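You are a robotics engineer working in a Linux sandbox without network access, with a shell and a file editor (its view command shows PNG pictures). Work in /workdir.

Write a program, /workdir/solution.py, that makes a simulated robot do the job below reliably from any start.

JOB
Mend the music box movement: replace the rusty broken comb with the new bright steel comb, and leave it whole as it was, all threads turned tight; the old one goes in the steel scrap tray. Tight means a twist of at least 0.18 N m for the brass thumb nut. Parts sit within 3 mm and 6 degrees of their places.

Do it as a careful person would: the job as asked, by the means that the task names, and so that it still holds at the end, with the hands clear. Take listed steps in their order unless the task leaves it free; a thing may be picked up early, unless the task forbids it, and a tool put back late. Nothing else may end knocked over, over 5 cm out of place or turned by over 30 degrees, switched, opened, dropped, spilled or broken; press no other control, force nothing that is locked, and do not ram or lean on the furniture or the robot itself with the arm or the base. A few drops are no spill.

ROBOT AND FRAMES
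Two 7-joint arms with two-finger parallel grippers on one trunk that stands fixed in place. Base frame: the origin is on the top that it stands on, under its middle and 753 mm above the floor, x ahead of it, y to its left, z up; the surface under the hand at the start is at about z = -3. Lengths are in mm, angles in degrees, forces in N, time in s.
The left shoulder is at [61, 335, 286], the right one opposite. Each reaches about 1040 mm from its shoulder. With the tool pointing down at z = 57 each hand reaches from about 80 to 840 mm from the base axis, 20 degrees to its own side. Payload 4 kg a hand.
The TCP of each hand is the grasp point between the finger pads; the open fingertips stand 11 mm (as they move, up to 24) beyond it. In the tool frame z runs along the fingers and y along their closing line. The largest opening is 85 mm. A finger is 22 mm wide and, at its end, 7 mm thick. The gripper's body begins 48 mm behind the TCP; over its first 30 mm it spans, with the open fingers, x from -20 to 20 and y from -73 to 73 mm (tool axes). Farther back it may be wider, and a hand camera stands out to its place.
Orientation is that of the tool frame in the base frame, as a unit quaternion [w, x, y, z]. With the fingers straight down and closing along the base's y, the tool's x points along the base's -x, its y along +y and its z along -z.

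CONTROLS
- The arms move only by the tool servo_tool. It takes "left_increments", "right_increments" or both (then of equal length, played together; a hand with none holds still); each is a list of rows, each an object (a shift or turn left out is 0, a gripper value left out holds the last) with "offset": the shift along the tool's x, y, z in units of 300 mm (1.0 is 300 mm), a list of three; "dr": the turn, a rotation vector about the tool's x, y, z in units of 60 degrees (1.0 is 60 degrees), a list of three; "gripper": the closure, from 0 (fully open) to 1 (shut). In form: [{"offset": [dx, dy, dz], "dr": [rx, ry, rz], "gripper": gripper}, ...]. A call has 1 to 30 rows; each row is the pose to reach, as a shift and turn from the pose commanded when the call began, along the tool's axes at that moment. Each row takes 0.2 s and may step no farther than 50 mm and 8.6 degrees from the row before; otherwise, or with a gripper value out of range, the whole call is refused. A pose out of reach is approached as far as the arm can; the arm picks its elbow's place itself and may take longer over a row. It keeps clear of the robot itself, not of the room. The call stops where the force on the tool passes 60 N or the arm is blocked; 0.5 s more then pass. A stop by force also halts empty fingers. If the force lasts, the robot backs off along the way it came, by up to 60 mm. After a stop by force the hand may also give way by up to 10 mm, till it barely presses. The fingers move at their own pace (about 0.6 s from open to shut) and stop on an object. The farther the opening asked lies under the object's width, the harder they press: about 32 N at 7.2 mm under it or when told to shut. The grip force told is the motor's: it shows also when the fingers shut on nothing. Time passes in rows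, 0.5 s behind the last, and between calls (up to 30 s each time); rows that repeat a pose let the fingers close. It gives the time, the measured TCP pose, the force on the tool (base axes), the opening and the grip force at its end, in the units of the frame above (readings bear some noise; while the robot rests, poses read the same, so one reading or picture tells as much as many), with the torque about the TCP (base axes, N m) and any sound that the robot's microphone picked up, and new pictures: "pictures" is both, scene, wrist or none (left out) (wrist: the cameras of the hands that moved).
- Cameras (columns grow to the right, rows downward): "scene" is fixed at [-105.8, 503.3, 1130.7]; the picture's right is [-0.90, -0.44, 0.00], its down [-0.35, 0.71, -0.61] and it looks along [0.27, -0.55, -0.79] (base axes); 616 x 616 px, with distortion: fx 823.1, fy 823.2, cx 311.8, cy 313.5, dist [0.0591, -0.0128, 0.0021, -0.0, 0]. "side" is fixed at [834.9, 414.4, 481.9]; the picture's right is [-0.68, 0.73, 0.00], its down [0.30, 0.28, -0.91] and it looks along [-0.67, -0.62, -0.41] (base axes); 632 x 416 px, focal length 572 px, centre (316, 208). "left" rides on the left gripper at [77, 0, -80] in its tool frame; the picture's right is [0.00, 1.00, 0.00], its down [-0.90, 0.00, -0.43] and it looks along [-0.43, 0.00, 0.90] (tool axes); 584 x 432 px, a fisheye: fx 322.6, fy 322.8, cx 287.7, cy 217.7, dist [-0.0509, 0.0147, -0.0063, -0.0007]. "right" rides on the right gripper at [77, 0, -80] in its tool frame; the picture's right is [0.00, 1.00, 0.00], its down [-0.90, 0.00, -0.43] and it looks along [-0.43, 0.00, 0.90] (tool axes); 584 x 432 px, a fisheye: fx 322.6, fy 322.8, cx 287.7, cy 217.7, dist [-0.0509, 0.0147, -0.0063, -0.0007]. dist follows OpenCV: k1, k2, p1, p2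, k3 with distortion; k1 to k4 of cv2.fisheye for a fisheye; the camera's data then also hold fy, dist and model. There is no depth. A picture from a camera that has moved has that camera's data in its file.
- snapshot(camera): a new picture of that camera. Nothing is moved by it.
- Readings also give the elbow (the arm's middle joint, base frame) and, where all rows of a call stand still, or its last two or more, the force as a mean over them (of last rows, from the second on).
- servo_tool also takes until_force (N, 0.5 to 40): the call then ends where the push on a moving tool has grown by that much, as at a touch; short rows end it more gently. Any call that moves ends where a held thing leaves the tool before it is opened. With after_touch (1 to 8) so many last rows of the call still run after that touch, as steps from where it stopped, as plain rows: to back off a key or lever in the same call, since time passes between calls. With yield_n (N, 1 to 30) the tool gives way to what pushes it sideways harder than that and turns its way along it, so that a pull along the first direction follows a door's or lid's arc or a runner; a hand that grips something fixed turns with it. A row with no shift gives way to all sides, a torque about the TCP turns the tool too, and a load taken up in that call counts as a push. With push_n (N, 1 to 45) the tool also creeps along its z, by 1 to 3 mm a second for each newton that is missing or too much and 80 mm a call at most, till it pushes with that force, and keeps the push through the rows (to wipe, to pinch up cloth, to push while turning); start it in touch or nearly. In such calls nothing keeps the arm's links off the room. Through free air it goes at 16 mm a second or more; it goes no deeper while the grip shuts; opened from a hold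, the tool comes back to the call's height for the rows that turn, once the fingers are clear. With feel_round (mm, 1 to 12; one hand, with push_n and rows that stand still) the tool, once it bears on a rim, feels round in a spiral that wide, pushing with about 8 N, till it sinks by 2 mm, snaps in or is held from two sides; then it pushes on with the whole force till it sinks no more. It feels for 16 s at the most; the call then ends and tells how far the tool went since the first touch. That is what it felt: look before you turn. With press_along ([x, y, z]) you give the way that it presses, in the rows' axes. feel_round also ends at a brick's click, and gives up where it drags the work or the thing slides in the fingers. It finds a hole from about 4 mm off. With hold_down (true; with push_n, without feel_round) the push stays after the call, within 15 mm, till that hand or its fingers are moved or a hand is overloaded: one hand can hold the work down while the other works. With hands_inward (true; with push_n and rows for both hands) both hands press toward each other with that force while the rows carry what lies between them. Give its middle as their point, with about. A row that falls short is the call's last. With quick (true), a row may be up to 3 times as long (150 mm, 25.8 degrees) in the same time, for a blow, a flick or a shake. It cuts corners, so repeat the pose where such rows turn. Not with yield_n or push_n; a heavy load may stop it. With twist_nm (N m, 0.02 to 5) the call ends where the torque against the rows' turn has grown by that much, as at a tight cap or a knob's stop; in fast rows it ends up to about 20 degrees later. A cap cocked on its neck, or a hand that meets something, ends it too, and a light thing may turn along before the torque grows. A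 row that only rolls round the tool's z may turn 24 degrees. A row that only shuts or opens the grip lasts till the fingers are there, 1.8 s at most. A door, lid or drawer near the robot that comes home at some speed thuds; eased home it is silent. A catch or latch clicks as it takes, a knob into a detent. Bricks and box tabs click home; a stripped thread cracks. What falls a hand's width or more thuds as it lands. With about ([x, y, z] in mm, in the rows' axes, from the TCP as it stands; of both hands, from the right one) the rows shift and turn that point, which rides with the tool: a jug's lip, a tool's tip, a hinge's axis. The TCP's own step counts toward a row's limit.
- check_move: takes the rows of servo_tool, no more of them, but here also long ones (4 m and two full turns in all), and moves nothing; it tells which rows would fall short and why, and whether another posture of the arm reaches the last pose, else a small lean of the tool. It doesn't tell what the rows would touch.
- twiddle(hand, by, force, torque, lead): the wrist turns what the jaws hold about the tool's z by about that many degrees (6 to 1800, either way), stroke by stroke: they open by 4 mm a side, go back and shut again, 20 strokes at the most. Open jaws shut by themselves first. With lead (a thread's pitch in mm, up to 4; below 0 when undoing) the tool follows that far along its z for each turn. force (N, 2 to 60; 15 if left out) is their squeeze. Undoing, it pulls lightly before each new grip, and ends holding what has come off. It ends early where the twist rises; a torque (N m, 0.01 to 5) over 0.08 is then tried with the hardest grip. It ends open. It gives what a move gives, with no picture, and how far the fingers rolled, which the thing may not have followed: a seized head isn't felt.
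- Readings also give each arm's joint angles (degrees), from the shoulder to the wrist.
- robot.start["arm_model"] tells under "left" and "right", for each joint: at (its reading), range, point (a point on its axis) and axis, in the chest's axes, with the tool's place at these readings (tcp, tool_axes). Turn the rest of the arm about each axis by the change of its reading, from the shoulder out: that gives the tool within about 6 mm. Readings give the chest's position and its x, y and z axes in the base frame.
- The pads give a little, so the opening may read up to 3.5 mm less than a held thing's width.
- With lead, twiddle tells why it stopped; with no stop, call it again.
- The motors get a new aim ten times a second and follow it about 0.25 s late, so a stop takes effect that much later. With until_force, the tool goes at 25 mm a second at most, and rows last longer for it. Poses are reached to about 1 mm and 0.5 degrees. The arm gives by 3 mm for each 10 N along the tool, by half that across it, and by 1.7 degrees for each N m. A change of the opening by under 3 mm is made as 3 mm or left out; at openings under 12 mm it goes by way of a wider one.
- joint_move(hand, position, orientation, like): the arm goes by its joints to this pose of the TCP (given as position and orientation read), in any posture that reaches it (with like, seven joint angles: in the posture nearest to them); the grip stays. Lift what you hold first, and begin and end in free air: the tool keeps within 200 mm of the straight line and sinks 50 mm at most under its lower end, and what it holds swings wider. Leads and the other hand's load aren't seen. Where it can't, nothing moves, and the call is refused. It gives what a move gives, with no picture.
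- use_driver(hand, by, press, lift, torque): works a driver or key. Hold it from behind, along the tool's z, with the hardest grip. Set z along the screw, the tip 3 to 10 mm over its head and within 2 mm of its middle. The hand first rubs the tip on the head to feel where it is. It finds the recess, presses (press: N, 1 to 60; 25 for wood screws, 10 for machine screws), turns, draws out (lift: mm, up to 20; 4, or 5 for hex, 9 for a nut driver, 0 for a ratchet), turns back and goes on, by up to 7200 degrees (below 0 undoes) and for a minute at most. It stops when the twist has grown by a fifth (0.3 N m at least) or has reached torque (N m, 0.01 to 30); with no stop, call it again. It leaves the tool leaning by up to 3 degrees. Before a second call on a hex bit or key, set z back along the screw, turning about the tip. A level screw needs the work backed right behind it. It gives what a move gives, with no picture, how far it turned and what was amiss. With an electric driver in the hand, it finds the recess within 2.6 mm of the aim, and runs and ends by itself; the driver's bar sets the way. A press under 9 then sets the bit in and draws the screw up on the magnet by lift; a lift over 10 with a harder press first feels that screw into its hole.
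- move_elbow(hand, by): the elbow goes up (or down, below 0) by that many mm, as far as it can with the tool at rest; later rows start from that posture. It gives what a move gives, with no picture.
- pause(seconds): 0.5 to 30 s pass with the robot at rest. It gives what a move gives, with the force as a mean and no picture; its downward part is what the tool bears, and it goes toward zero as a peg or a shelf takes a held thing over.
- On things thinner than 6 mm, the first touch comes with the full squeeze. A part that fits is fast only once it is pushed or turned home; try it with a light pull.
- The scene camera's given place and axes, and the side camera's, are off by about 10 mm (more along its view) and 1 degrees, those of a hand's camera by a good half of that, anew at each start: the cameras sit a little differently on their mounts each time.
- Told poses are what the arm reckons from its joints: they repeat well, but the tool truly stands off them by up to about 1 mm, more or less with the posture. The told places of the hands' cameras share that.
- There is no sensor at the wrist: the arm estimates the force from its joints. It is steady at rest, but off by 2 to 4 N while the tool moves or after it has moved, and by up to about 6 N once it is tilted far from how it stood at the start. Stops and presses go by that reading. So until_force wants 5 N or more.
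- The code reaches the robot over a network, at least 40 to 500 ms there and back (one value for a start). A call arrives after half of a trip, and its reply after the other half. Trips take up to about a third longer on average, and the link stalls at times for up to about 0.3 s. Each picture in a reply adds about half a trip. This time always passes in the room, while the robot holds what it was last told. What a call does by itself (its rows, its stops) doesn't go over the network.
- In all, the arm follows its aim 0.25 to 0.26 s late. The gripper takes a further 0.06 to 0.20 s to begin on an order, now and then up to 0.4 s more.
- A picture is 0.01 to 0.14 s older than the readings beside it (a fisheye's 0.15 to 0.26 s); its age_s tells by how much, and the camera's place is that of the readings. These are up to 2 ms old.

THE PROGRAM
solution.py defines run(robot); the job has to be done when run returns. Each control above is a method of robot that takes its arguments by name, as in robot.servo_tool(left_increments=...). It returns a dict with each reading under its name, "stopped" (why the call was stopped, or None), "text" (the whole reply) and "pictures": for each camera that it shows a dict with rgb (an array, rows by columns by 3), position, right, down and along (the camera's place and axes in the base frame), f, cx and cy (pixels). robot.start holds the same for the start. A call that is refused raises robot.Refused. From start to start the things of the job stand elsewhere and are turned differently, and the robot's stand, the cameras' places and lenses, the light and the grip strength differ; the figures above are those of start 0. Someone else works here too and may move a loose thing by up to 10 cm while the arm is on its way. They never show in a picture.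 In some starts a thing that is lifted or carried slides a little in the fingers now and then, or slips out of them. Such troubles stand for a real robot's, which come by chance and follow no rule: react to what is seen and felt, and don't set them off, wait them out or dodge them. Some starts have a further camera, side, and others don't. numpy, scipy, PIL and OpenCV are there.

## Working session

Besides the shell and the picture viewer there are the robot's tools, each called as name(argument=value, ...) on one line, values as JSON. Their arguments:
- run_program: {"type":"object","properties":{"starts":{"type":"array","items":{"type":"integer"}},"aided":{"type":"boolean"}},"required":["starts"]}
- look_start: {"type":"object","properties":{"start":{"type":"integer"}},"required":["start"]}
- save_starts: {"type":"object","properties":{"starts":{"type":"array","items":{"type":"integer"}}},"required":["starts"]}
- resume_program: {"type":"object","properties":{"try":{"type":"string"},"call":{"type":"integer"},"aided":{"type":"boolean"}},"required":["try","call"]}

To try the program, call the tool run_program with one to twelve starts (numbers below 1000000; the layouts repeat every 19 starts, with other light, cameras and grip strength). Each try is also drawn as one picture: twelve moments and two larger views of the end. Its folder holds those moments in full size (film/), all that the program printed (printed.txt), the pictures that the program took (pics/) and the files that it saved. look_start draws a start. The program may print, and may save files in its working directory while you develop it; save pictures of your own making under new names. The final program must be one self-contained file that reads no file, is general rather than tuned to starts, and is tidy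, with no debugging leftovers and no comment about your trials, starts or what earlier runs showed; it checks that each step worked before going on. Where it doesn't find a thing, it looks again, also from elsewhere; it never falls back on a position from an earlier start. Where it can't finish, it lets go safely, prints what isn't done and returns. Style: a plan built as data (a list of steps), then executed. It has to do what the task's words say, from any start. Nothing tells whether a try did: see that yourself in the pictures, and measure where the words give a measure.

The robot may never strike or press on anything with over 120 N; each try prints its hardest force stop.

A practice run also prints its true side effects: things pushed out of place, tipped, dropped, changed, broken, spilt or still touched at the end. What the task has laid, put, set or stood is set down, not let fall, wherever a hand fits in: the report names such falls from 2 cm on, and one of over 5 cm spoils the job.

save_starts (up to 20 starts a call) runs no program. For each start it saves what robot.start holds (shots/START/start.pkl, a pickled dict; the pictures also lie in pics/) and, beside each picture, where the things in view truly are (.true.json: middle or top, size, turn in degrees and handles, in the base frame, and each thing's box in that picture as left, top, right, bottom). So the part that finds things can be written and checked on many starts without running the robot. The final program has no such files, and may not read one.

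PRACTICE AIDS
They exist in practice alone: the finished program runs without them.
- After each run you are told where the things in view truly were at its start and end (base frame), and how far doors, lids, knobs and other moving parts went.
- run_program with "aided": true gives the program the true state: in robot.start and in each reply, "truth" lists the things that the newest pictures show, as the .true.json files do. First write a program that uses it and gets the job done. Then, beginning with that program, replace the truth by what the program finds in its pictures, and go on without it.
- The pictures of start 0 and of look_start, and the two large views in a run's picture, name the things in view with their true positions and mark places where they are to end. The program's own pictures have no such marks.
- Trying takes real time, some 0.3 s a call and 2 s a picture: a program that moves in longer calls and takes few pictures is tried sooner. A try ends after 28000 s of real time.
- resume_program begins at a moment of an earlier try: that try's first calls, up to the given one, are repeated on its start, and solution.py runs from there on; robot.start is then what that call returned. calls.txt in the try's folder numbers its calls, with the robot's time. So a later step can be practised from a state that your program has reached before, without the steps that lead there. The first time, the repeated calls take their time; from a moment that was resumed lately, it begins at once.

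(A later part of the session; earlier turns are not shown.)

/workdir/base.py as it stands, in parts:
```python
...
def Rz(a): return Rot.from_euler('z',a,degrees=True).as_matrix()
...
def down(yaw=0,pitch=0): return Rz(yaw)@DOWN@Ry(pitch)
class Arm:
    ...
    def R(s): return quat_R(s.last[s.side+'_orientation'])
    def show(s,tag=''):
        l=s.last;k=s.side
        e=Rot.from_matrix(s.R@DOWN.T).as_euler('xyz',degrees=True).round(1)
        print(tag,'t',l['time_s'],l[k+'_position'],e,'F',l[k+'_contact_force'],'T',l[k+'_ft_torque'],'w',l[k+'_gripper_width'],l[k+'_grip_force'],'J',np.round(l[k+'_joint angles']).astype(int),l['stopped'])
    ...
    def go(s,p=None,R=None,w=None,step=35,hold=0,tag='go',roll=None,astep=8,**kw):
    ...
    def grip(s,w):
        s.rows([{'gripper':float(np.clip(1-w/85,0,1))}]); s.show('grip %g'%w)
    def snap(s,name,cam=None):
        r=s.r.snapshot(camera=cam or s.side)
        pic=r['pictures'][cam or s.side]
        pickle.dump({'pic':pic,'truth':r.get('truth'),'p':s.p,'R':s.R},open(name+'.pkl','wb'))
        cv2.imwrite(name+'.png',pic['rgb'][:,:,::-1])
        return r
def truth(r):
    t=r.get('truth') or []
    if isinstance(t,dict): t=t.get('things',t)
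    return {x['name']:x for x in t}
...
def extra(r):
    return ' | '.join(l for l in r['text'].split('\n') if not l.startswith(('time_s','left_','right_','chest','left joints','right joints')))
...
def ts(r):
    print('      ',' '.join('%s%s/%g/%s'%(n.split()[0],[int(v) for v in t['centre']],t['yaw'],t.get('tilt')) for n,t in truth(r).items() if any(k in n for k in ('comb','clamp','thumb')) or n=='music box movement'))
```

resume_program(try="003_start0", call=49, aided=true)

```text
start 0: the program ran to its end; ended at 323 s after 23 calls; force stops 0; side effects: none; picture: runs/006_start0/film.png
truly, at the start (base frame, mm): music box movement middle [262.0, -36.0, 42.0], turned -100.0 degrees; bright steel comb middle [273.0, 111.0, 10.0], turned 93.0 degrees; black clamp bar middle [233.0, -30.0, 60.0], turned -100.0 degrees; brass thumb nut middle [233.0, -30.0, 72.0], turned -100.0 degrees; rusty broken comb middle [246.0, -33.0, 50.0], turned -100.0 degrees; steel scrap tray top [209.0, -219.0, 9.0], turned -100.0 degrees; blue model chapel middle [607.0, -377.0, 79.0], turned 80.0 degrees; yellow model bakery middle [626.0, -265.0, 67.0], turned 80.0 degrees; music box movement leaflet middle [468.0, -122.0, 130.0], turned -100.0 degrees; red model lodge middle [683.0, 54.0, 69.0], turned 80.0 degrees; green model mill middle [703.0, 165.0, 72.0], turned 80.0 degrees; red project board middle [262.0, -36.0, 1.0], turned -100.0 degrees; white plug middle [695.0, -439.0, 12.0], turned 80.0 degrees; white plug middle [716.0, -324.0, 12.0], turned 80.0 degrees; black light hub middle [655.0, -106.0, 31.0], turned 80.0 degrees; white plug middle [726.0, -266.0, 12.0], turned 80.0 degrees
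truly, at the end (base frame, mm): music box movement middle [262.0, -35.0, 42.0], turned -100.0 degrees; bright steel comb middle [272.0, 111.0, 10.0], turned 94.0 degrees; black clamp bar middle [233.0, -30.0, 60.0], turned -100.0 degrees; brass thumb nut middle [233.0, -30.0, 78.0], turned 35.0 degrees; rusty broken comb middle [246.0, -32.0, 50.0], turned -100.0 degrees; steel scrap tray top [209.0, -219.0, 9.0], turned -100.0 degrees; red project board middle [262.0, -36.0, 1.0], turned -100.0 degrees; steel scrap tray middle [209.0, -219.0, 14.0], turned -100.0 degrees; music box movement leaflet middle [468.0, -122.0, 130.0], turned -100.0 degrees; blue model chapel middle [607.0, -377.0, 79.0], turned 80.0 degrees; yellow model bakery middle [626.0, -265.0, 67.0], turned 80.0 degrees; white plug middle [695.0, -439.0, 12.0], turned 80.0 degrees; white plug middle [716.0, -324.0, 12.0], turned 80.0 degrees; black light hub middle [655.0, -106.0, 31.0], turned 80.0 degrees; white lead middle [805.0, -399.0, 8.0]
None
       music[263, -35, 42]/-100/0 bright[272, 111, 10]/94/0 black[233, -30, 60]/-100/0 brass[233, -30, 78]/55/0 rusty[247, -32, 50]/-100/0
tight e[0.3 0.3 0.2] t 310.2 [233.3, -29.5, 96.2] [-0.1 -0.1 84. ] F [3.2, 0.2, 0.5] T [-0.12, -0.06, 0.04] w 26.0 32.1 J [ 36  36 -41 112  34  45   0] None
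       music[262, -35, 42]/-100/0 bright[272, 111, 10]/94/0 black[233, -30, 60]/-100/0 brass[233, -30, 78]/52/0 rusty[247, -32, 50]/-100/0
tight e[0.3 0.3 0.2] t 312.0 [233.3, -29.5, 96.2] [-0.1 -0.1 81.2] F [2.9, 0.0, 0.6] T [-0.12, 0.02, 0.17] w 26.0 31.4 J [ 36  36 -42 112  34  45   2] None
       music[262, -35, 42]/-100/0 bright[272, 111, 10]/94/0 black[233, -30, 60]/-100/0 brass[233, -30, 78]/49/0 rusty[247, -32, 50]/-100/0
tight e[0.3 0.3 0.2] t 313.8 [233.3, -29.5, 96.2] [-0.2 -0.1 77.9] F [0.9, -1.0, 0.4] T [-0.03, -0.12, -0.06] w 26.0 32.1 J [ 35  37 -42 112  35  45   4] None
       music[262, -35, 42]/-100/0 bright[272, 111, 10]/94/0 black[233, -30, 60]/-100/0 brass[233, -30, 78]/46/0 rusty[247, -32, 50]/-100/0
tight e[0.3 0.2 0.2] t 315.7 [233.3, -29.6, 96.2] [-0.2 -0.1 75. ] F [0.0, -0.6, -0.4] T [-0.07, -0.06, 0.04] w 26.0 31.6 J [ 35  37 -43 112  36  45   7] None
       music[262, -35, 42]/-100/0 bright[272, 111, 10]/94/0 black[233, -30, 60]/-100/0 brass[233, -30, 78]/43/0 rusty[247, -32, 50]/-100/0
tight e[0.4 0.2 0.2] t 317.5 [233.4, -29.6, 96.2] [-0.2 -0.  72. ] F [0.6, -0.5, 0.2] T [-0.17, 0.07, 0.0] w 26.0 31.7 J [ 34  37 -44 112  36  46   9] None
       music[262, -35, 42]/-100/0 bright[272, 111, 10]/94/0 black[233, -30, 60]/-100/0 brass[233, -30, 78]/40/0 rusty[246, -32, 50]/-100/0
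tight e[0.4 0.2 0.2] t 319.3 [233.4, -29.6, 96.2] [-0.2 -0.  69.1] F [2.1, 0.9, 0.8] T [-0.15, -0.07, 0.12] w 26.0 31.6 J [ 33  38 -46 112  38  46  11] None
       music[262, -35, 42]/-100/0 bright[272, 111, 10]/94/0 black[233, -30, 60]/-100/0 brass[233, -30, 78]/38/0 rusty[246, -32, 50]/-100/0
tight e[0.4 0.2 0.2] t 321.1 [233.4, -29.6, 96.2] [-0.1  0.1 66.2] F [0.5, -0.6, 0.6] T [-0.01, 0.07, -0.06] w 26.0 31.7 J [ 33  38 -47 112  38  47  13] None
       music[262, -35, 42]/-100/0 bright[272, 111, 10]/94/0 black[233, -30, 60]/-100/0 brass[233, -30, 78]/35/0 rusty[246, -32, 50]/-100/0
grip 40 t 322.4 [233.4, -29.6, 96.2] [-0.1  0.1 66.2] F [0.6, -0.8, 0.6] T [-0.02, 0.1, 0.05] w 40.0 0.0 J [ 33  38 -47 112  38  47  13] None
       music[262, -35, 42]/-100/0 bright[272, 111, 10]/94/0 black[233, -30, 60]/-100/0 brass[233, -30, 78]/35/0 rusty[246, -32, 50]/-100/0
```

```bash
cd /workdir; cat runs/006*/printed.txt | sed -e 's/bright[^ ]* [^ ]* [^ ]* black[^ ]* [^ ]* [^ ]*//' -e 's/rusty.*//' | cut -c1-250
```

```text
go e[ 0.2 -0.6  0.2] t 284.5 [233.2, -30.4, 96.2] [ -0.1  -0.  168.7] F [0.5, -0.3, 0.2] T [0.16, 0.23, 0.01] w 40.8 0.0 J [ 66  29   3 113  -2  38 -51] None
go e[ 0.4 -0.4  0.6] t 287.8 [233.4, -30.2, 96.6] [ -0.1   0.1 -21.2] F [-1.5, -1.5, 0.1] T [0.1, -0.18, -0.02] w 40.8 0.1 J [ 23  51 -68 111  56  60  85] None
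grip 24 t 289.0 [233.5, -30.1, 96.4] [ -0.    0.1 -21.2] F [-1.9, -1.7, -0.3] T [0.23, -0.2, 0.06] w 26.4 17.7 J [ 23  51 -68 111  56  60  85] None
       music[262, -35, 42]/-100/0  brass[233, -30, 78]/-102/0 
turn e[0. 0. 0.] t 291.9 [233.3, -29.9, 96.4] [ 0.   0.1 34. ] F [0.6, -0.5, -1.2] T [0.12, 0.0, -0.05] w 26.4 17.8 J [ 28  43 -56 111  46  52  38] stopped in row 6 (left hand): the torque grew by the amount asked; the commanded pose is now the measu
       music[262, -35, 42]/-100/0  brass[233, -30, 78]/-47/0 
turn e[0.4 0.1 0. ] t 293.9 [233.7, -29.8, 96.4] [ 0.3  0.  89. ] F [1.4, -1.3, 0.4] T [-0.03, 0.25, 0.07] w 26.4 17.7 J [ 36  36 -41 112  33  45  -5] None
       music[262, -35, 42]/-100/0  brass[233, -30, 78]/8/0 
turn e[0. 0. 0.] t 295.6 [233.4, -29.9, 96.4] [  0.1  -0.1 126.9] F [-0.1, -2.6, -0.4] T [0.46, -0.07, 0.09] w 26.4 17.5 J [ 42  33 -31 112  25  42 -35] stopped in row 4 (left hand): the torque grew by the amount asked; the commanded pose is now the 
       music[262, -35, 42]/-100/0  brass[233, -30, 78]/46/0 
turn e[0. 0. 0.] t 297.0 [233.4, -29.8, 96.4] [  0.3  -0.2 152.9] F [0.0, -0.9, 0.9] T [0.04, -0.07, 0.05] w 26.4 17.7 J [ 47  32 -24 112  19  40 -55] stopped in row 4 (left hand): the torque grew by the amount asked; the commanded pose is now the me
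       music[262, -35, 42]/-100/0  brass[233, -30, 78]/72/0 
pull e[-0.2 -0.1  0.3] t 298.8 [233.2, -29.9, 111.7] [  0.3  -0.2 152.9] F [-1.6, 0.2, -1.4] T [-0.16, -0.25, -0.08] w 26.4 17.6 J [ 46  30 -25 111  18  42 -54] None
       music[262, -35, 42]/-100/0  brass[233, -30, 94]/72/0 

down e[0. 0. 0.] t 301.4 [233.1, -29.7, 96.2] [  0.2  -0.2 152.9] F [0.4, -0.5, 1.2] T [-0.08, 0.07, 0.0] w 26.4 16.7 J [ 47  32 -24 112  18  40 -55] stopped in row 10 (left hand): the force on the tool changed by as much as was asked; the commanded 
       music[263, -35, 42]/-100/0  brass[233, -30, 78]/72/0 
stopped in row 10 (left hand): the force on the tool changed by as much as was asked; the commanded pose now lies on the row's line, as far along as the tool got
on e[0. 0. 0.] t 302.5 [233.2, -29.6, 96.1] [  0.2  -0.2 137.8] F [0.4, -0.5, 0.0] T [-0.16, 0.01, 0.1] w 26.4 17.9 J [ 45  32 -27 112  22  41 -43] stopped in row 3 (left hand): the torque grew by the amount asked; the commanded pose is now the measu
       music[263, -35, 42]/-100/0  brass[233, -30, 78]/57/0 
time_s: 302.5
left_position: [233.2, -29.6, 96.1]
left_orientation: [0.001, 0.933, -0.36, -0.002]
left_contact_force: [0.4, -0.5, 0.0]
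left_ft_torque: [-0.16, 0.01, 0.1]
left_gripper_width: 26.4
left_grip_force: 17.9
left_joint angles: [44.7, 32.5, -27.2, 111.8, 21.7, 40.8, -42.7]
left_elbow: [223.1, 177.0, 642.2]
right_position: [498.5, -368.0, 304.9]
right_orientation: [0.001, 0.0, 1.0, -0.001]
right_contact_force: [-0.1, 0.4, -0.1]
right_ft_torque: [0.01, -0.1, -0.07]
right_gripper_width: 85.2
right_grip_force: 0.0
right_joint angles: [36.3, 27.0, 64.7, 86.0, -24.4, 82.4, -150.9]
right_elbow: [222.8, -221.0, 657.9]
left joints allow a turn about the tool's z of: [260.0, -200.0]
chest position: [0.0, 0.1, 285.8]
chest axes: [[1.0, 0.0, 0.0], [0.0, 1.0, 0.0], [0.0, 0.0, 1.0]]
stopped in row 3 (left hand): the torque grew by the amount asked; the commanded pose is now the measured one
grip 36 t 303.5 [233.2, -29.6, 96.0] [  0.1  -0.2 137.8] F [0.6, -0.5, -0.1] T [-0.11, -0.08, 0.09] w 36.4 0.0 J [ 45  32 -27 112  22  41 -43] None
go e[ 0.1  0.5 -0.1] t 305.3 [233.1, -29.3, 95.9] [ 0.  -0.2 89.8] F [-0.1, -0.4, 0.9] T [-0.01, -0.16, 0.2] w 36.4 0.1 J [ 37  36 -39 112  32  44  -5] None
grip 0 t 306.6 [233.4, -29.5, 96.3] [-0.1 -0.1 90. ] F [0.6, -0.5, 1.2] T [-0.02, -0.13, 0.21] w 26.4 31.3 J [ 37  36 -39 112  32  44  -5] None
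       music[263, -35, 42]/-100/0  brass[233, -30, 78]/57/0 
tight e[0.3 0.3 0.3] t 308.4 [233.3, -29.5, 96.3] [-0.2 -0.2 87. ] F [2.9, 1.2, 1.1] T [-0.2, 0.03, 0.18] w 26.4 31.8 J [ 37  36 -40 112  33  44  -3] None
       music[263, -35, 42]/-100/0  brass[233, -30, 78]/55/0 
tight e[0.3 0.3 0.2] t 310.2 [233.3, -29.5, 96.2] [-0.1 -0.1 84. ] F [3.2, 0.2, 0.5] T [-0.12, -0.06, 0.04] w 26.0 32.1 J [ 36  36 -41 112  34  45   0] None
       music[262, -35, 42]/-100/0  brass[233, -30, 78]/52/0 
tight e[0.3 0.3 0.2] t 312.0 [233.3, -29.5, 96.2] [-0.1 -0.1 81.2] F [2.9, 0.0, 0.6] T [-0.12, 0.02, 0.17] w 26.0 31.4 J [ 36  36 -42 112  34  45   2] None
       music[262, -35, 42]/-100/0  brass[233, -30, 78]/49/0 
tight e[0.3 0.3 0.2] t 313.8 [233.3, -29.5, 96.2] [-0.2 -0.1 77.9] F [0.9, -1.0, 0.4] T [-0.03, -0.12, -0.06] w 26.0 32.1 J [ 35  37 -42 112  35  45   4] None
       music[262, -35, 42]/-100/0  brass[233, -30, 78]/46/0 
tight e[0.3 0.2 0.2] t 315.7 [233.3, -29.6, 96.2] [-0.2 -0.1 75. ] F [0.0, -0.6, -0.4] T [-0.07, -0.06, 0.04] w 26.0 31.6 J [ 35  37 -43 112  36  45   7] None
       music[262, -35, 42]/-100/0  brass[233, -30, 78]/43/0 
tight e[0.4 0.2 0.2] t 317.5 [233.4, -29.6, 96.2] [-0.2 -0.  72. ] F [0.6, -0.5, 0.2] T [-0.17, 0.07, 0.0] w 26.0 31.7 J [ 34  37 -44 112  36  46   9] None
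       music[262, -35, 42]/-100/0  brass[233, -30, 78]/40/0 
tight e[0.4 0.2 0.2] t 319.3 [233.4, -29.6, 96.2] [-0.2 -0.  69.1] F [2.1, 0.9, 0.8] T [-0.15, -0.07, 0.12] w 26.0 31.6 J [ 33  38 -46 112  38  46  11] None
       music[262, -35, 42]/-100/0  brass[233, -30, 78]/38/0 
tight e[0.4 0.2 0.2] t 321.1 [233.4, -29.6, 96.2] [-0.1  0.1 66.2] F [0.5, -0.6, 0.6] T [-0.01, 0.07, -0.06] w 26.0 31.7 J [ 33  38 -47 112  38  47  13] None
       music[262, -35, 42]/-100/0  brass[233, -30, 78]/35/0 
grip 40 t 322.4 [233.4, -29.6, 96.2] [-0.1  0.1 66.2] F [0.6, -0.8, 0.6] T [-0.02, 0.1, 0.05] w 40.0 0.0 J [ 33  38 -47 112  38  47  13] None
       music[262, -35, 42]/-100/0  brass[233, -30, 78]/35/0 
```

```bash
cd /workdir && cat base.py > solution.py; cat >> solution.py <<'E'
def tq(L,n=6):
    v=[]
    for i in range(n):
        L.last=L.r.pause(seconds=0.5); v.append(L.last['left_ft_torque'][2])
    print('   Tz %.3f sd %.3f'%(np.mean(v),np.std(v)),v,L.last['time_s'],extra(L.last)); return np.mean(v)
def myaw(L): return truth(L.last)['music box movement']['yaw']
def run(robot):
    L=Arm(robot,'left')
    P=np.array([233,-29.8,96])
    r=robot.check_move(left_increments=[{'offset':[0,0,0]}]); print(r)
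    L.go(P,down(169))
    L.grip(22); ts(L.last)
    L.go(L.cp,roll=-50,astep=12,hold=1,tag='turn'); ts(L.last)
    L.go(L.cp+[0,0,15],step=3,until_force=6,tag='pull'); ts(L.last)
    L.go(P+[0,0,-5],step=2,until_force=6,tag='down'); ts(L.last)
    z=L.cp[2]-0.5
    for k in range(12):
        done=0
        while done<270:
            a=270 if k<7 else 30
            z-=a/360; done+=a
            L.go([P[0],P[1],z],roll=a,astep=15,hold=1,tag='on'); ts(L.last)
            if abs(myaw(L)+100)>1.5: break
        if abs(myaw(L)+100)>1.5: break
        L.grip(36)
        L.go(roll=-270,astep=23,tag='back')
        L.grip(22)
    a=tq(L); L.grip(36); b=tq(L); print('held',a-b)
    L.grip(22)
    for k in range(6):
        L.go(roll=-6,astep=2,hold=1,tag='undo'); ts(L.last)
        a=tq(L,4); L.grip(36); b=tq(L,4); print('held',a-b); L.grip(22)
    for k in range(8):
        L.go(roll=6,astep=2,hold=1,tag='tight'); ts(L.last)
        a=tq(L,4); L.grip(36); b=tq(L,4); print('held',a-b); L.grip(22)
    L.grip(40)
    ts(L.snap('up2'))
E
```

```text
(no output)
```

resume_program(try="003_start0", call=49, aided=true)

```text
start 0: the program ran to its end; ended at 587 s after 218 calls; force stops 0; side effects: none; picture: runs/007_start0/film.png
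truly, at the start (base frame, mm): music box movement middle [262.0, -36.0, 42.0], turned -100.0 degrees; bright steel comb middle [273.0, 111.0, 10.0], turned 93.0 degrees; black clamp bar middle [233.0, -30.0, 60.0], turned -100.0 degrees; brass thumb nut middle [233.0, -30.0, 72.0], turned -100.0 degrees; rusty broken comb middle [246.0, -33.0, 50.0], turned -100.0 degrees; steel scrap tray top [209.0, -219.0, 9.0], turned -100.0 degrees; blue model chapel middle [607.0, -377.0, 79.0], turned 80.0 degrees; yellow model bakery middle [626.0, -265.0, 67.0], turned 80.0 degrees; music box movement leaflet middle [468.0, -122.0, 130.0], turned -100.0 degrees; red model lodge middle [683.0, 54.0, 69.0], turned 80.0 degrees; green model mill middle [703.0, 165.0, 72.0], turned 80.0 degrees; red project board middle [262.0, -36.0, 1.0], turned -100.0 degrees; white plug middle [695.0, -439.0, 12.0], turned 80.0 degrees; white plug middle [716.0, -324.0, 12.0], turned 80.0 degrees; black light hub middle [655.0, -106.0, 31.0], turned 80.0 degrees; white plug middle [726.0, -266.0, 12.0], turned 80.0 degrees
truly, at the end (base frame, mm): music box movement middle [263.0, -36.0, 42.0], turned -102.0 degrees; bright steel comb middle [273.0, 111.0, 10.0], turned 94.0 degrees; black clamp bar middle [234.0, -30.0, 60.0], turned -102.0 degrees; brass thumb nut middle [234.0, -30.0, 72.0], turned -72.0 degrees; rusty broken comb middle [247.0, -33.0, 50.0], turned -102.0 degrees; steel scrap tray top [209.0, -219.0, 9.0], turned -100.0 degrees; red project board middle [262.0, -36.0, 1.0], turned -100.0 degrees; steel scrap tray middle [209.0, -219.0, 14.0], turned -100.0 degrees; music box movement leaflet middle [468.0, -122.0, 130.0], turned -100.0 degrees; blue model chapel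 middle [607.0, -377.0, 79.0], turned 80.0 degrees; yellow model bakery middle [626.0, -265.0, 67.0], turned 80.0 degrees; white plug middle [695.0, -439.0, 12.0], turned 80.0 degrees; white plug middle [716.0, -324.0, 12.0], turned 80.0 degrees; white plug middle [726.0, -266.0, 12.0], turned 80.0 degrees; black light hub middle [655.0, -106.0, 31.0], turned 80.0 degrees; white lead middle [805.0, -399.0, 8.0]
4 17.6 J [ 78  31  20 113 -16  39 -34] None
tight e[0.2 0.1 0.3] t 549.6 [233.2, -29.7, 89.9] [ -0.2  -0.  159.5] F [-0.3, -1.3, 1.4] T [0.0, 0.02, 0.07] w 26.8 19.3 J [ 77  30  18 113 -14  38 -30] None
       music[263, -36, 42]/-102/0 bright[273, 111, 10]/94/0 black[234, -30, 60]/-102/0 brass[234, -30, 72]/-72/0 rusty[247, -33, 50]/-102/0
   Tz -0.065 sd 0.054 [-0.08, 0.02, -0.07, -0.13] 554.1 
grip 36 t 555.2 [233.1, -29.7, 89.9] [ -0.2  -0.  158.9] F [-0.5, -1.4, 1.3] T [-0.03, -0.02, -0.09] w 35.6 0.0 J [ 77  30  18 113 -14  38 -29] None
   Tz -0.085 sd 0.009 [-0.08, -0.1, -0.08, -0.08] 559.6 
held 0.020000000000000004
grip 22 t 560.9 [233.1, -29.7, 89.9] [ -0.2  -0.  158.9] F [-0.7, -1.6, 1.5] T [-0.03, -0.06, -0.18] w 26.8 18.2 J [ 77  30  18 113 -14  38 -29] None
tight e[0.1 0.2 0.2] t 562.3 [233.1, -29.6, 89.8] [ -0.2  -0.1 153.1] F [-1.4, -1.1, 1.1] T [0.06, -0.2, 0.32] w 26.8 18.4 J [ 76  30  16 113 -13  38 -25] None
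       music[263, -36, 42]/-102/0 bright[273, 111, 10]/94/0 black[234, -30, 60]/-102/0 brass[234, -30, 72]/-72/0 rusty[247, -33, 50]/-102/0
   Tz 0.130 sd 0.048 [0.11, 0.12, 0.08, 0.21] 566.8 
grip 36 t 567.8 [233.1, -29.5, 89.7] [  0.1  -0.3 152.9] F [-1.2, -1.1, 1.1] T [0.05, -0.11, 0.05] w 36.0 0.0 J [ 75  30  16 113 -13  38 -24] None
   Tz 0.050 sd 0.007 [0.05, 0.05, 0.04, 0.06] 572.3 
held 0.08
grip 22 t 573.3 [233.2, -29.6, 89.8] [  0.1  -0.3 152.9] F [-1.3, -1.3, 1.0] T [0.06, -0.07, -0.02] w 26.8 18.2 J [ 75  30  16 113 -13  38 -24] None
tight e[0.2 0.2 0.2] t 574.7 [233.2, -29.6, 89.8] [ -0.   -0.4 147.2] F [-0.8, 1.7, 0.9] T [-0.17, -0.11, -0.08] w 26.8 17.6 J [ 74  30  14 113 -12  38 -20] None
       music[263, -36, 42]/-102/0 bright[273, 111, 10]/94/0 black[234, -30, 60]/-102/0 brass[234, -30, 72]/-72/0 rusty[247, -33, 50]/-102/0
   Tz -0.083 sd 0.035 [-0.13, -0.04, -0.1, -0.06] 579.2 
grip 36 t 580.2 [233.2, -29.6, 89.8] [  0.   -0.1 147.1] F [-0.4, 0.2, 0.4] T [-0.42, -0.14, 0.06] w 35.6 0.0 J [ 74  30  14 113 -12  38 -20] None
   Tz 0.043 sd 0.011 [0.06, 0.03, 0.04, 0.04] 584.7 
held -0.125
grip 22 t 585.7 [233.2, -29.6, 89.8] [  0.   -0.1 147.1] F [-0.5, 0.0, 0.8] T [-0.36, -0.18, 0.03] w 26.8 18.0 J [ 74  30  14 113 -12  38 -20] None
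grip 40 t 586.7 [233.2, -29.6, 89.7] [  0.   -0.1 147.1] F [-0.3, 0.0, 0.5] T [-0.39, -0.14, 0.06] w 39.6 0.0 J [ 74  30  14 113 -12  38 -20] None
       music[263, -36, 42]/-102/0 bright[273, 111, 10]/94/0 black[234, -30, 60]/-102/0 brass[234, -30, 72]/-72/0 rusty[247, -33, 50]/-102/0
```

```bash
cd /workdir; cat runs/007*/printed.txt | sed -e 's/bright[^ ]* [^ ]* [^ ]* black[^ ]* [^ ]* [^ ]*//' -e 's/rusty.*//' -e 's/ J \[.*\]//' | grep -v -e ^grip -e ^back | cut -c1-400 | awk '/Tz/{n++; if(n>3) next} {print}'
```

```text
{'stopped': None, 'text': 'every row is in reach', 'every row is in reach': '', 'truth': [{'name': 'music box movement', 'centre': [263.0, -35.0, 42.0], 'size': [170.0, 130.0, 74.0], 'yaw': -100.0, 'tilt': 0, 'foot_top_z': [5.0, 79.0]}, {'name': 'bright steel comb', 'centre': [272.0, 111.0, 10.0], 'size': [52.0, 49.0, 11.0], 'yaw': 94.0, 'tilt': 0, 'foot_top_z': [5.0, 16.0]}, {'name': 'black clamp
go e[0.2 0.2 0. ] t 284.5 [233.2, -29.6, 96.0] [ -0.    0.1 169.3] F [-0.1, -0.2, 0.5] T [0.06, 0.12, -0.06] w 40.8 0.0 None
       music[262, -35, 42]/-100/0  brass[233, -30, 78]/-102/0 
turn e[ 0.2 -0.5  0.6] t 287.4 [233.2, -30.3, 96.6] [   0.1   -0.  -140.8] F [0.2, 0.0, -0.1] T [-0.11, 0.24, -0.07] w 26.8 18.2 None
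       music[262, -35, 42]/-100/0  brass[233, -30, 78]/-52/0 
pull e[0.6 0.  0.4] t 289.0 [233.6, -29.8, 111.4] [  -0.2    0.1 -141. ] F [0.4, 0.0, -1.2] T [-0.27, 0.13, 0.08] w 26.8 19.1 None
       music[262, -35, 42]/-100/0  brass[233, -30, 93]/-52/0 
down e[0. 0. 0.] t 291.4 [232.7, -30.1, 96.3] [  -0.2    0.1 -141. ] F [-0.4, -0.5, 0.9] T [-0.09, 0.09, 0.04] w 26.8 18.5 stopped in row 9 (left hand): the force on the tool changed by as much as was asked; the commanded pose now lies on the row's line, as far along as the tool got
       music[262, -35, 42]/-100/0  brass[233, -30, 78]/-52/0 
on e[ 0.  -0.1  0.4] t 296.0 [233.0, -29.9, 95.4] [ -0.1   0.2 -50.9] F [-1.4, -3.9, 0.4] T [0.25, 0.25, 0.04] w 26.8 18.2 None
       music[262, -35, 42]/-100/0  brass[233, -30, 78]/38/0 
on e[-0.2  0.4  0.1] t 307.0 [232.8, -29.4, 94.4] [ -0.1   0.2 -51.3] F [-0.2, -1.3, -0.8] T [-0.09, 0.05, -0.01] w 26.8 18.4 None
       music[262, -35, 42]/-100/0  brass[233, -30, 77]/128/0 
on e[ 0.   0.1 -0.1] t 317.9 [233.0, -29.7, 93.4] [  0.    0.  -50.9] F [-0.5, -0.9, 0.2] T [0.1, -0.09, -0.05] w 26.8 18.4 None
       music[262, -35, 42]/-100/0  brass[233, -30, 76]/-141/0 
on e[-0.1  0.   0. ] t 329.1 [232.9, -29.8, 92.8] [  0.   -0.1 -51. ] F [0.4, -1.2, 0.1] T [-0.03, 0.01, 0.05] w 26.8 18.5 None
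       music[262, -35, 42]/-100/0  brass[233, -30, 75]/-51/0 
on e[-0.3  0.9  0.2] t 341.5 [232.7, -28.9, 92.3] [ -0.1   0.3 -51.3] F [-3.1, 0.2, 0.0] T [0.13, -0.09, 0.01] w 26.8 18.3 None
       music[262, -35, 42]/-100/0  brass[233, -29, 75]/40/0 
on e[0.1 0.4 0.3] t 352.6 [233.1, -29.4, 91.6] [ -0.1  -0.  -51.1] F [-1.5, 1.5, 0.9] T [0.09, 0.08, 0.03] w 26.8 18.3 None
       music[263, -35, 42]/-100/0  brass[233, -29, 74]/131/0 
on e[-0.2  0.4  0. ] t 363.8 [232.8, -29.4, 90.6] [  0.2   0.2 -51.1] F [-1.2, 1.5, 0.8] T [-0.07, 0.1, -0.13] w 26.8 18.2 None
       music[263, -35, 42]/-100/0  brass[233, -30, 73]/-139/0 
on e[0.2 0.  0.1] t 371.4 [233.2, -29.8, 90.6] [  -0.2   -0.2 -171.2] F [0.2, -0.6, 1.3] T [-0.15, -0.06, -0.15] w 26.8 18.2 None
       music[263, -35, 42]/-100/0  brass[233, -30, 73]/-169/0 
on e[0.2 0.2 0.1] t 372.7 [233.2, -29.6, 90.5] [ -0.3  -0.2 159. ] F [1.6, -2.7, -0.9] T [0.41, -0.14, 0.01] w 26.8 18.4 None
       music[263, -35, 42]/-100/0  brass[233, -30, 73]/161/0 
on e[0.2 0.4 0.1] t 373.9 [233.2, -29.4, 90.4] [ -0.2   0.2 129. ] F [-1.1, -1.4, 0.3] T [0.08, -0.3, 0.11] w 26.8 18.6 None
       music[263, -35, 42]/-100/0  brass[233, -30, 73]/131/0 
on e[0.3 0.4 0.1] t 375.1 [233.3, -29.4, 90.3] [-0.2  0.1 99. ] F [-0.7, -1.0, 0.2] T [-0.07, -0.08, 0.0] w 26.8 18.3 None
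       music[263, -35, 42]/-100/0  brass[233, -30, 73]/101/0 
on e[0.4 0.3 0.1] t 376.4 [233.4, -29.5, 90.2] [-0.1 -0.2 69.1] F [-0.1, -1.2, -0.2] T [0.13, -0.16, 0.08] w 26.8 18.6 None
       music[263, -35, 42]/-100/0  brass[233, -30, 73]/72/0 
on e[0.5 0.3 0. ] t 377.6 [233.5, -29.5, 90.1] [ 0.   0.  38.9] F [-0.4, -1.7, 1.2] T [0.0, -0.03, -0.02] w 26.8 18.4 None
       music[263, -35, 42]/-100/0  brass[233, -30, 73]/41/0 
on e[0.5 0.2 0.1] t 378.9 [233.5, -29.6, 90.1] [-0.  -0.1  8.9] F [0.8, -1.3, -0.4] T [0.01, -0.01, 0.08] w 26.8 18.4 None
       music[263, -35, 42]/-100/0  brass[233, -30, 73]/11/0 
on e[0.5 0.2 0.1] t 380.1 [233.5, -29.6, 90.0] [  0.   -0.2 -20.9] F [-0.2, -2.4, 0.5] T [0.13, 0.14, 0.17] w 26.8 18.2 None
       music[263, -35, 42]/-100/0  brass[233, -30, 72]/-18/0 
on e[0.4 0.1 0.2] t 381.4 [233.4, -29.7, 90.0] [  0.1  -0.2 -51. ] F [0.0, -1.6, 0.9] T [-0.12, -0.09, -0.01] w 26.8 18.7 None
       music[263, -35, 42]/-100/0  brass[233, -30, 72]/-48/0 
on e[ 0.2 -0.1 -0.5] t 390.1 [233.2, -29.9, 89.2] [  -0.2   -0.2 -170.8] F [-0.4, -1.8, 0.0] T [0.1, -0.12, -0.12] w 24.8 17.9 None
       music[263, -35, 42]/-100/0  brass[233, -30, 72]/-58/0 
on e[-0.3  1.2 -0.2] t 391.8 [232.7, -28.6, 89.4] [  0.   -0.1 159.1] F [-1.1, 1.7, 0.2] T [-0.03, -0.09, 0.12] w 26.8 19.0 None
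       music[263, -35, 42]/-102/0  brass[234, -29, 72]/-74/0 
   Tz 0.098 sd 0.029 [0.11, 0.06, 0.13, 0.06, 0.13, 0.1] 398.5 
   Tz -0.053 sd 0.005 [-0.06, -0.06, -0.05, -0.05, -0.05, -0.05] 407.2 
held 0.15166666666666664
undo e[ 0.6  0.1 -0.1] t 409.6 [233.6, -29.7, 89.5] [  0.   -0.1 164.9] F [-0.2, -1.9, 1.6] T [0.04, -0.14, -0.13] w 26.0 16.5 None
       music[263, -36, 42]/-102/0  brass[234, -29, 72]/-74/0 
   Tz -0.037 sd 0.060 [-0.11, -0.07, 0.05, -0.02] 414.1 
held 0.07250000000000001
undo e[ 0.4  0.2 -0.1] t 423.0 [233.4, -29.6, 89.5] [  0.1  -0.1 171.2] F [0.3, -0.6, 1.4] T [0.0, -0.2, 0.02] w 25.2 18.4 None
       music[263, -36, 42]/-102/0  brass[234, -29, 72]/-74/0 
held 0.09
undo e[ 0.6  0.1 -0.1] t 435.6 [233.6, -29.7, 89.5] [  0.2  -0.1 176.6] F [-0.4, -0.4, 2.6] T [0.06, 0.01, -0.29] w 25.2 17.0 None
       music[263, -36, 42]/-102/0  brass[234, -29, 72]/-73/0 
held -0.0875
undo e[ 0.6  0.1 -0.1] t 448.6 [233.6, -29.7, 89.5] [   0.1   -0.1 -177.4] F [0.0, -0.2, -0.3] T [-0.12, 0.01, -0.05] w 25.2 17.6 None
       music[263, -36, 42]/-102/0  brass[234, -30, 72]/-67/0 
held -0.08750000000000001
undo e[ 0.6  0.1 -0.1] t 461.3 [233.6, -29.7, 89.5] [  -0.    -0.2 -171.3] F [-0.1, -0.9, 1.2] T [0.12, 0.05, -0.11] w 25.2 17.5 None
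       music[263, -36, 42]/-102/0  brass[234, -30, 72]/-61/0 
held -0.10750000000000001
undo e[ 0.6  0.  -0.1] t 474.1 [233.6, -29.8, 89.5] [  -0.    -0.2 -165.3] F [-0.3, -0.6, 1.9] T [0.2, -0.17, 0.09] w 25.2 17.6 None
       music[263, -36, 42]/-102/0  brass[234, -30, 72]/-55/0 
held -0.035
tight e[ 0.7  0.  -0.1] t 486.5 [233.7, -29.8, 89.5] [  -0.    -0.2 -170.8] F [-0.4, -1.5, 0.0] T [0.08, -0.1, 0.17] w 24.8 17.3 None
       music[263, -36, 42]/-102/0  brass[234, -30, 72]/-59/0 
held 0.0675
tight e[ 0.8  0.  -0.1] t 499.1 [233.8, -29.8, 89.5] [  -0.1   -0.1 -176.8] F [0.1, -1.5, 0.8] T [0.02, -0.09, 0.19] w 24.8 18.6 None
       music[263, -36, 42]/-102/0  brass[234, -30, 72]/-64/0 
held 0.0925
tight e[ 0.2  0.  -0. ] t 511.8 [233.2, -29.8, 89.6] [ -0.1  -0.1 177.5] F [-0.4, -1.9, 1.1] T [0.02, 0.03, 0.11] w 25.2 18.2 None
       music[263, -36, 42]/-102/0  brass[234, -30, 72]/-68/0 
held 0.09249999999999999
tight e[ 0.1  0.1 -0.1] t 524.4 [233.1, -29.7, 89.5] [ -0.1  -0.1 171.3] F [-1.3, -0.5, 1.4] T [0.0, -0.13, 0.18] w 25.6 18.8 None
       music[263, -36, 42]/-102/0  brass[234, -30, 72]/-71/0 
held 0.115
tight e[ 0.2  0.1 -0.2] t 537.0 [233.2, -29.7, 89.4] [ -0.2  -0.1 165.8] F [-0.8, -1.0, 2.5] T [0.11, -0.17, 0.34] w 26.4 19.5 None
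       music[263, -36, 42]/-102/0  brass[234, -30, 72]/-72/0 
held 0.1725
tight e[0.2 0.1 0.3] t 549.6 [233.2, -29.7, 89.9] [ -0.2  -0.  159.5] F [-0.3, -1.3, 1.4] T [0.0, 0.02, 0.07] w 26.8 19.3 None
       music[263, -36, 42]/-102/0  brass[234, -30, 72]/-72/0 
held 0.020000000000000004
tight e[0.1 0.2 0.2] t 562.3 [233.1, -29.6, 89.8] [ -0.2  -0.1 153.1] F [-1.4, -1.1, 1.1] T [0.06, -0.2, 0.32] w 26.8 18.4 None
       music[263, -36, 42]/-102/0  brass[234, -30, 72]/-72/0 
held 0.08
tight e[0.2 0.2 0.2] t 574.7 [233.2, -29.6, 89.8] [ -0.   -0.4 147.2] F [-0.8, 1.7, 0.9] T [-0.17, -0.11, -0.08] w 26.8 17.6 None
       music[263, -36, 42]/-102/0  brass[234, -30, 72]/-72/0 
held -0.125
       music[263, -36, 42]/-102/0  brass[234, -30, 72]/-72/0 
```

```bash
cd /workdir && cat base.py > solution.py; cat >> solution.py <<'E'
def run(robot):
    L=Arm(robot,'left'); R=Arm(robot,'right')
    for A in (L,R):
        A.go([A.cp[0],A.cp[1],max(A.cp[2],320)])
    L.go([270,170,290],down(0,12)); T=truth(L.snap('sl'))
    L.go([360,430,330],down(60))
    R.go([270,-110,290],down(0,12)); T.update(truth(R.snap('sr')))
    nut=np.array(T['brass thumb nut']['centre']); yaw=T['music box movement']['yaw']+90
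    zb=T['music box movement']['foot_top_z'][0]
    F=lambda x,y,z: np.array([nut[0],nut[1],zb])+Rz(yaw)@[x,y,z]
    R.go(F(25,0,150),down(yaw)); R.snap('k0')
    R.last=robot.move_elbow(hand='right',by=200); R.show('elbow'); print(extra(R.last))
    R.go(F(0,0,120),down(yaw)); R.snap('k1')
    R.go(F(30,0,120),down(yaw,25)); R.snap('k2')
    R.go(F(0,0,120),down(yaw-90)); R.snap('k3')
    R.go(F(0,0,120),down(yaw-180)); R.snap('k4')
    R.go(F(0,0,120),down(yaw-240)); R.snap('k5')
    R.go(F(0,0,120),down(yaw-90)); 
    c=np.array(T['bright steel comb']['centre']); cy=T['bright steel comb']['yaw']+90
    cy=(cy+190)%180-190
    R.go([c[0],c[1],zb+120],down(-90)); R.snap('c0'); R.snap('c0s','scene')
    R.go([c[0],c[1],zb+60],down(cy)); R.snap('c1')
    R.go([c[0],c[1],zb+60],down(cy+(70 if cy<-100 else -70))); R.snap('c2')
    R.go([c[0],c[1],zb+120],down(-90))
    R.go(F(0,0,120),down(yaw-90),w=40)
    R.go(F(0,0,86),down(yaw-90),step=12)
    for a in (5,):
        for i in range(4): R.go(roll=a,astep=3,tag='free')
    R.go(F(0,0,86),down(yaw-90))
    R.grip(0); ts(R.last)
    for i in range(6): R.go(roll=5,astep=3,tag='hard'); ts(R.last); print(extra(R.last))
    for i in range(2): R.go(R.cp+[0,3,0],step=2,hold=2,tag='drag'); ts(R.last)
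    for i in range(2): R.go(R.cp+[0,-3,0],step=2,hold=2,tag='drag'); ts(R.last)
    R.grip(40)
    R.go(R.cp+[0,0,50])
E
```

```text
(no output)
```

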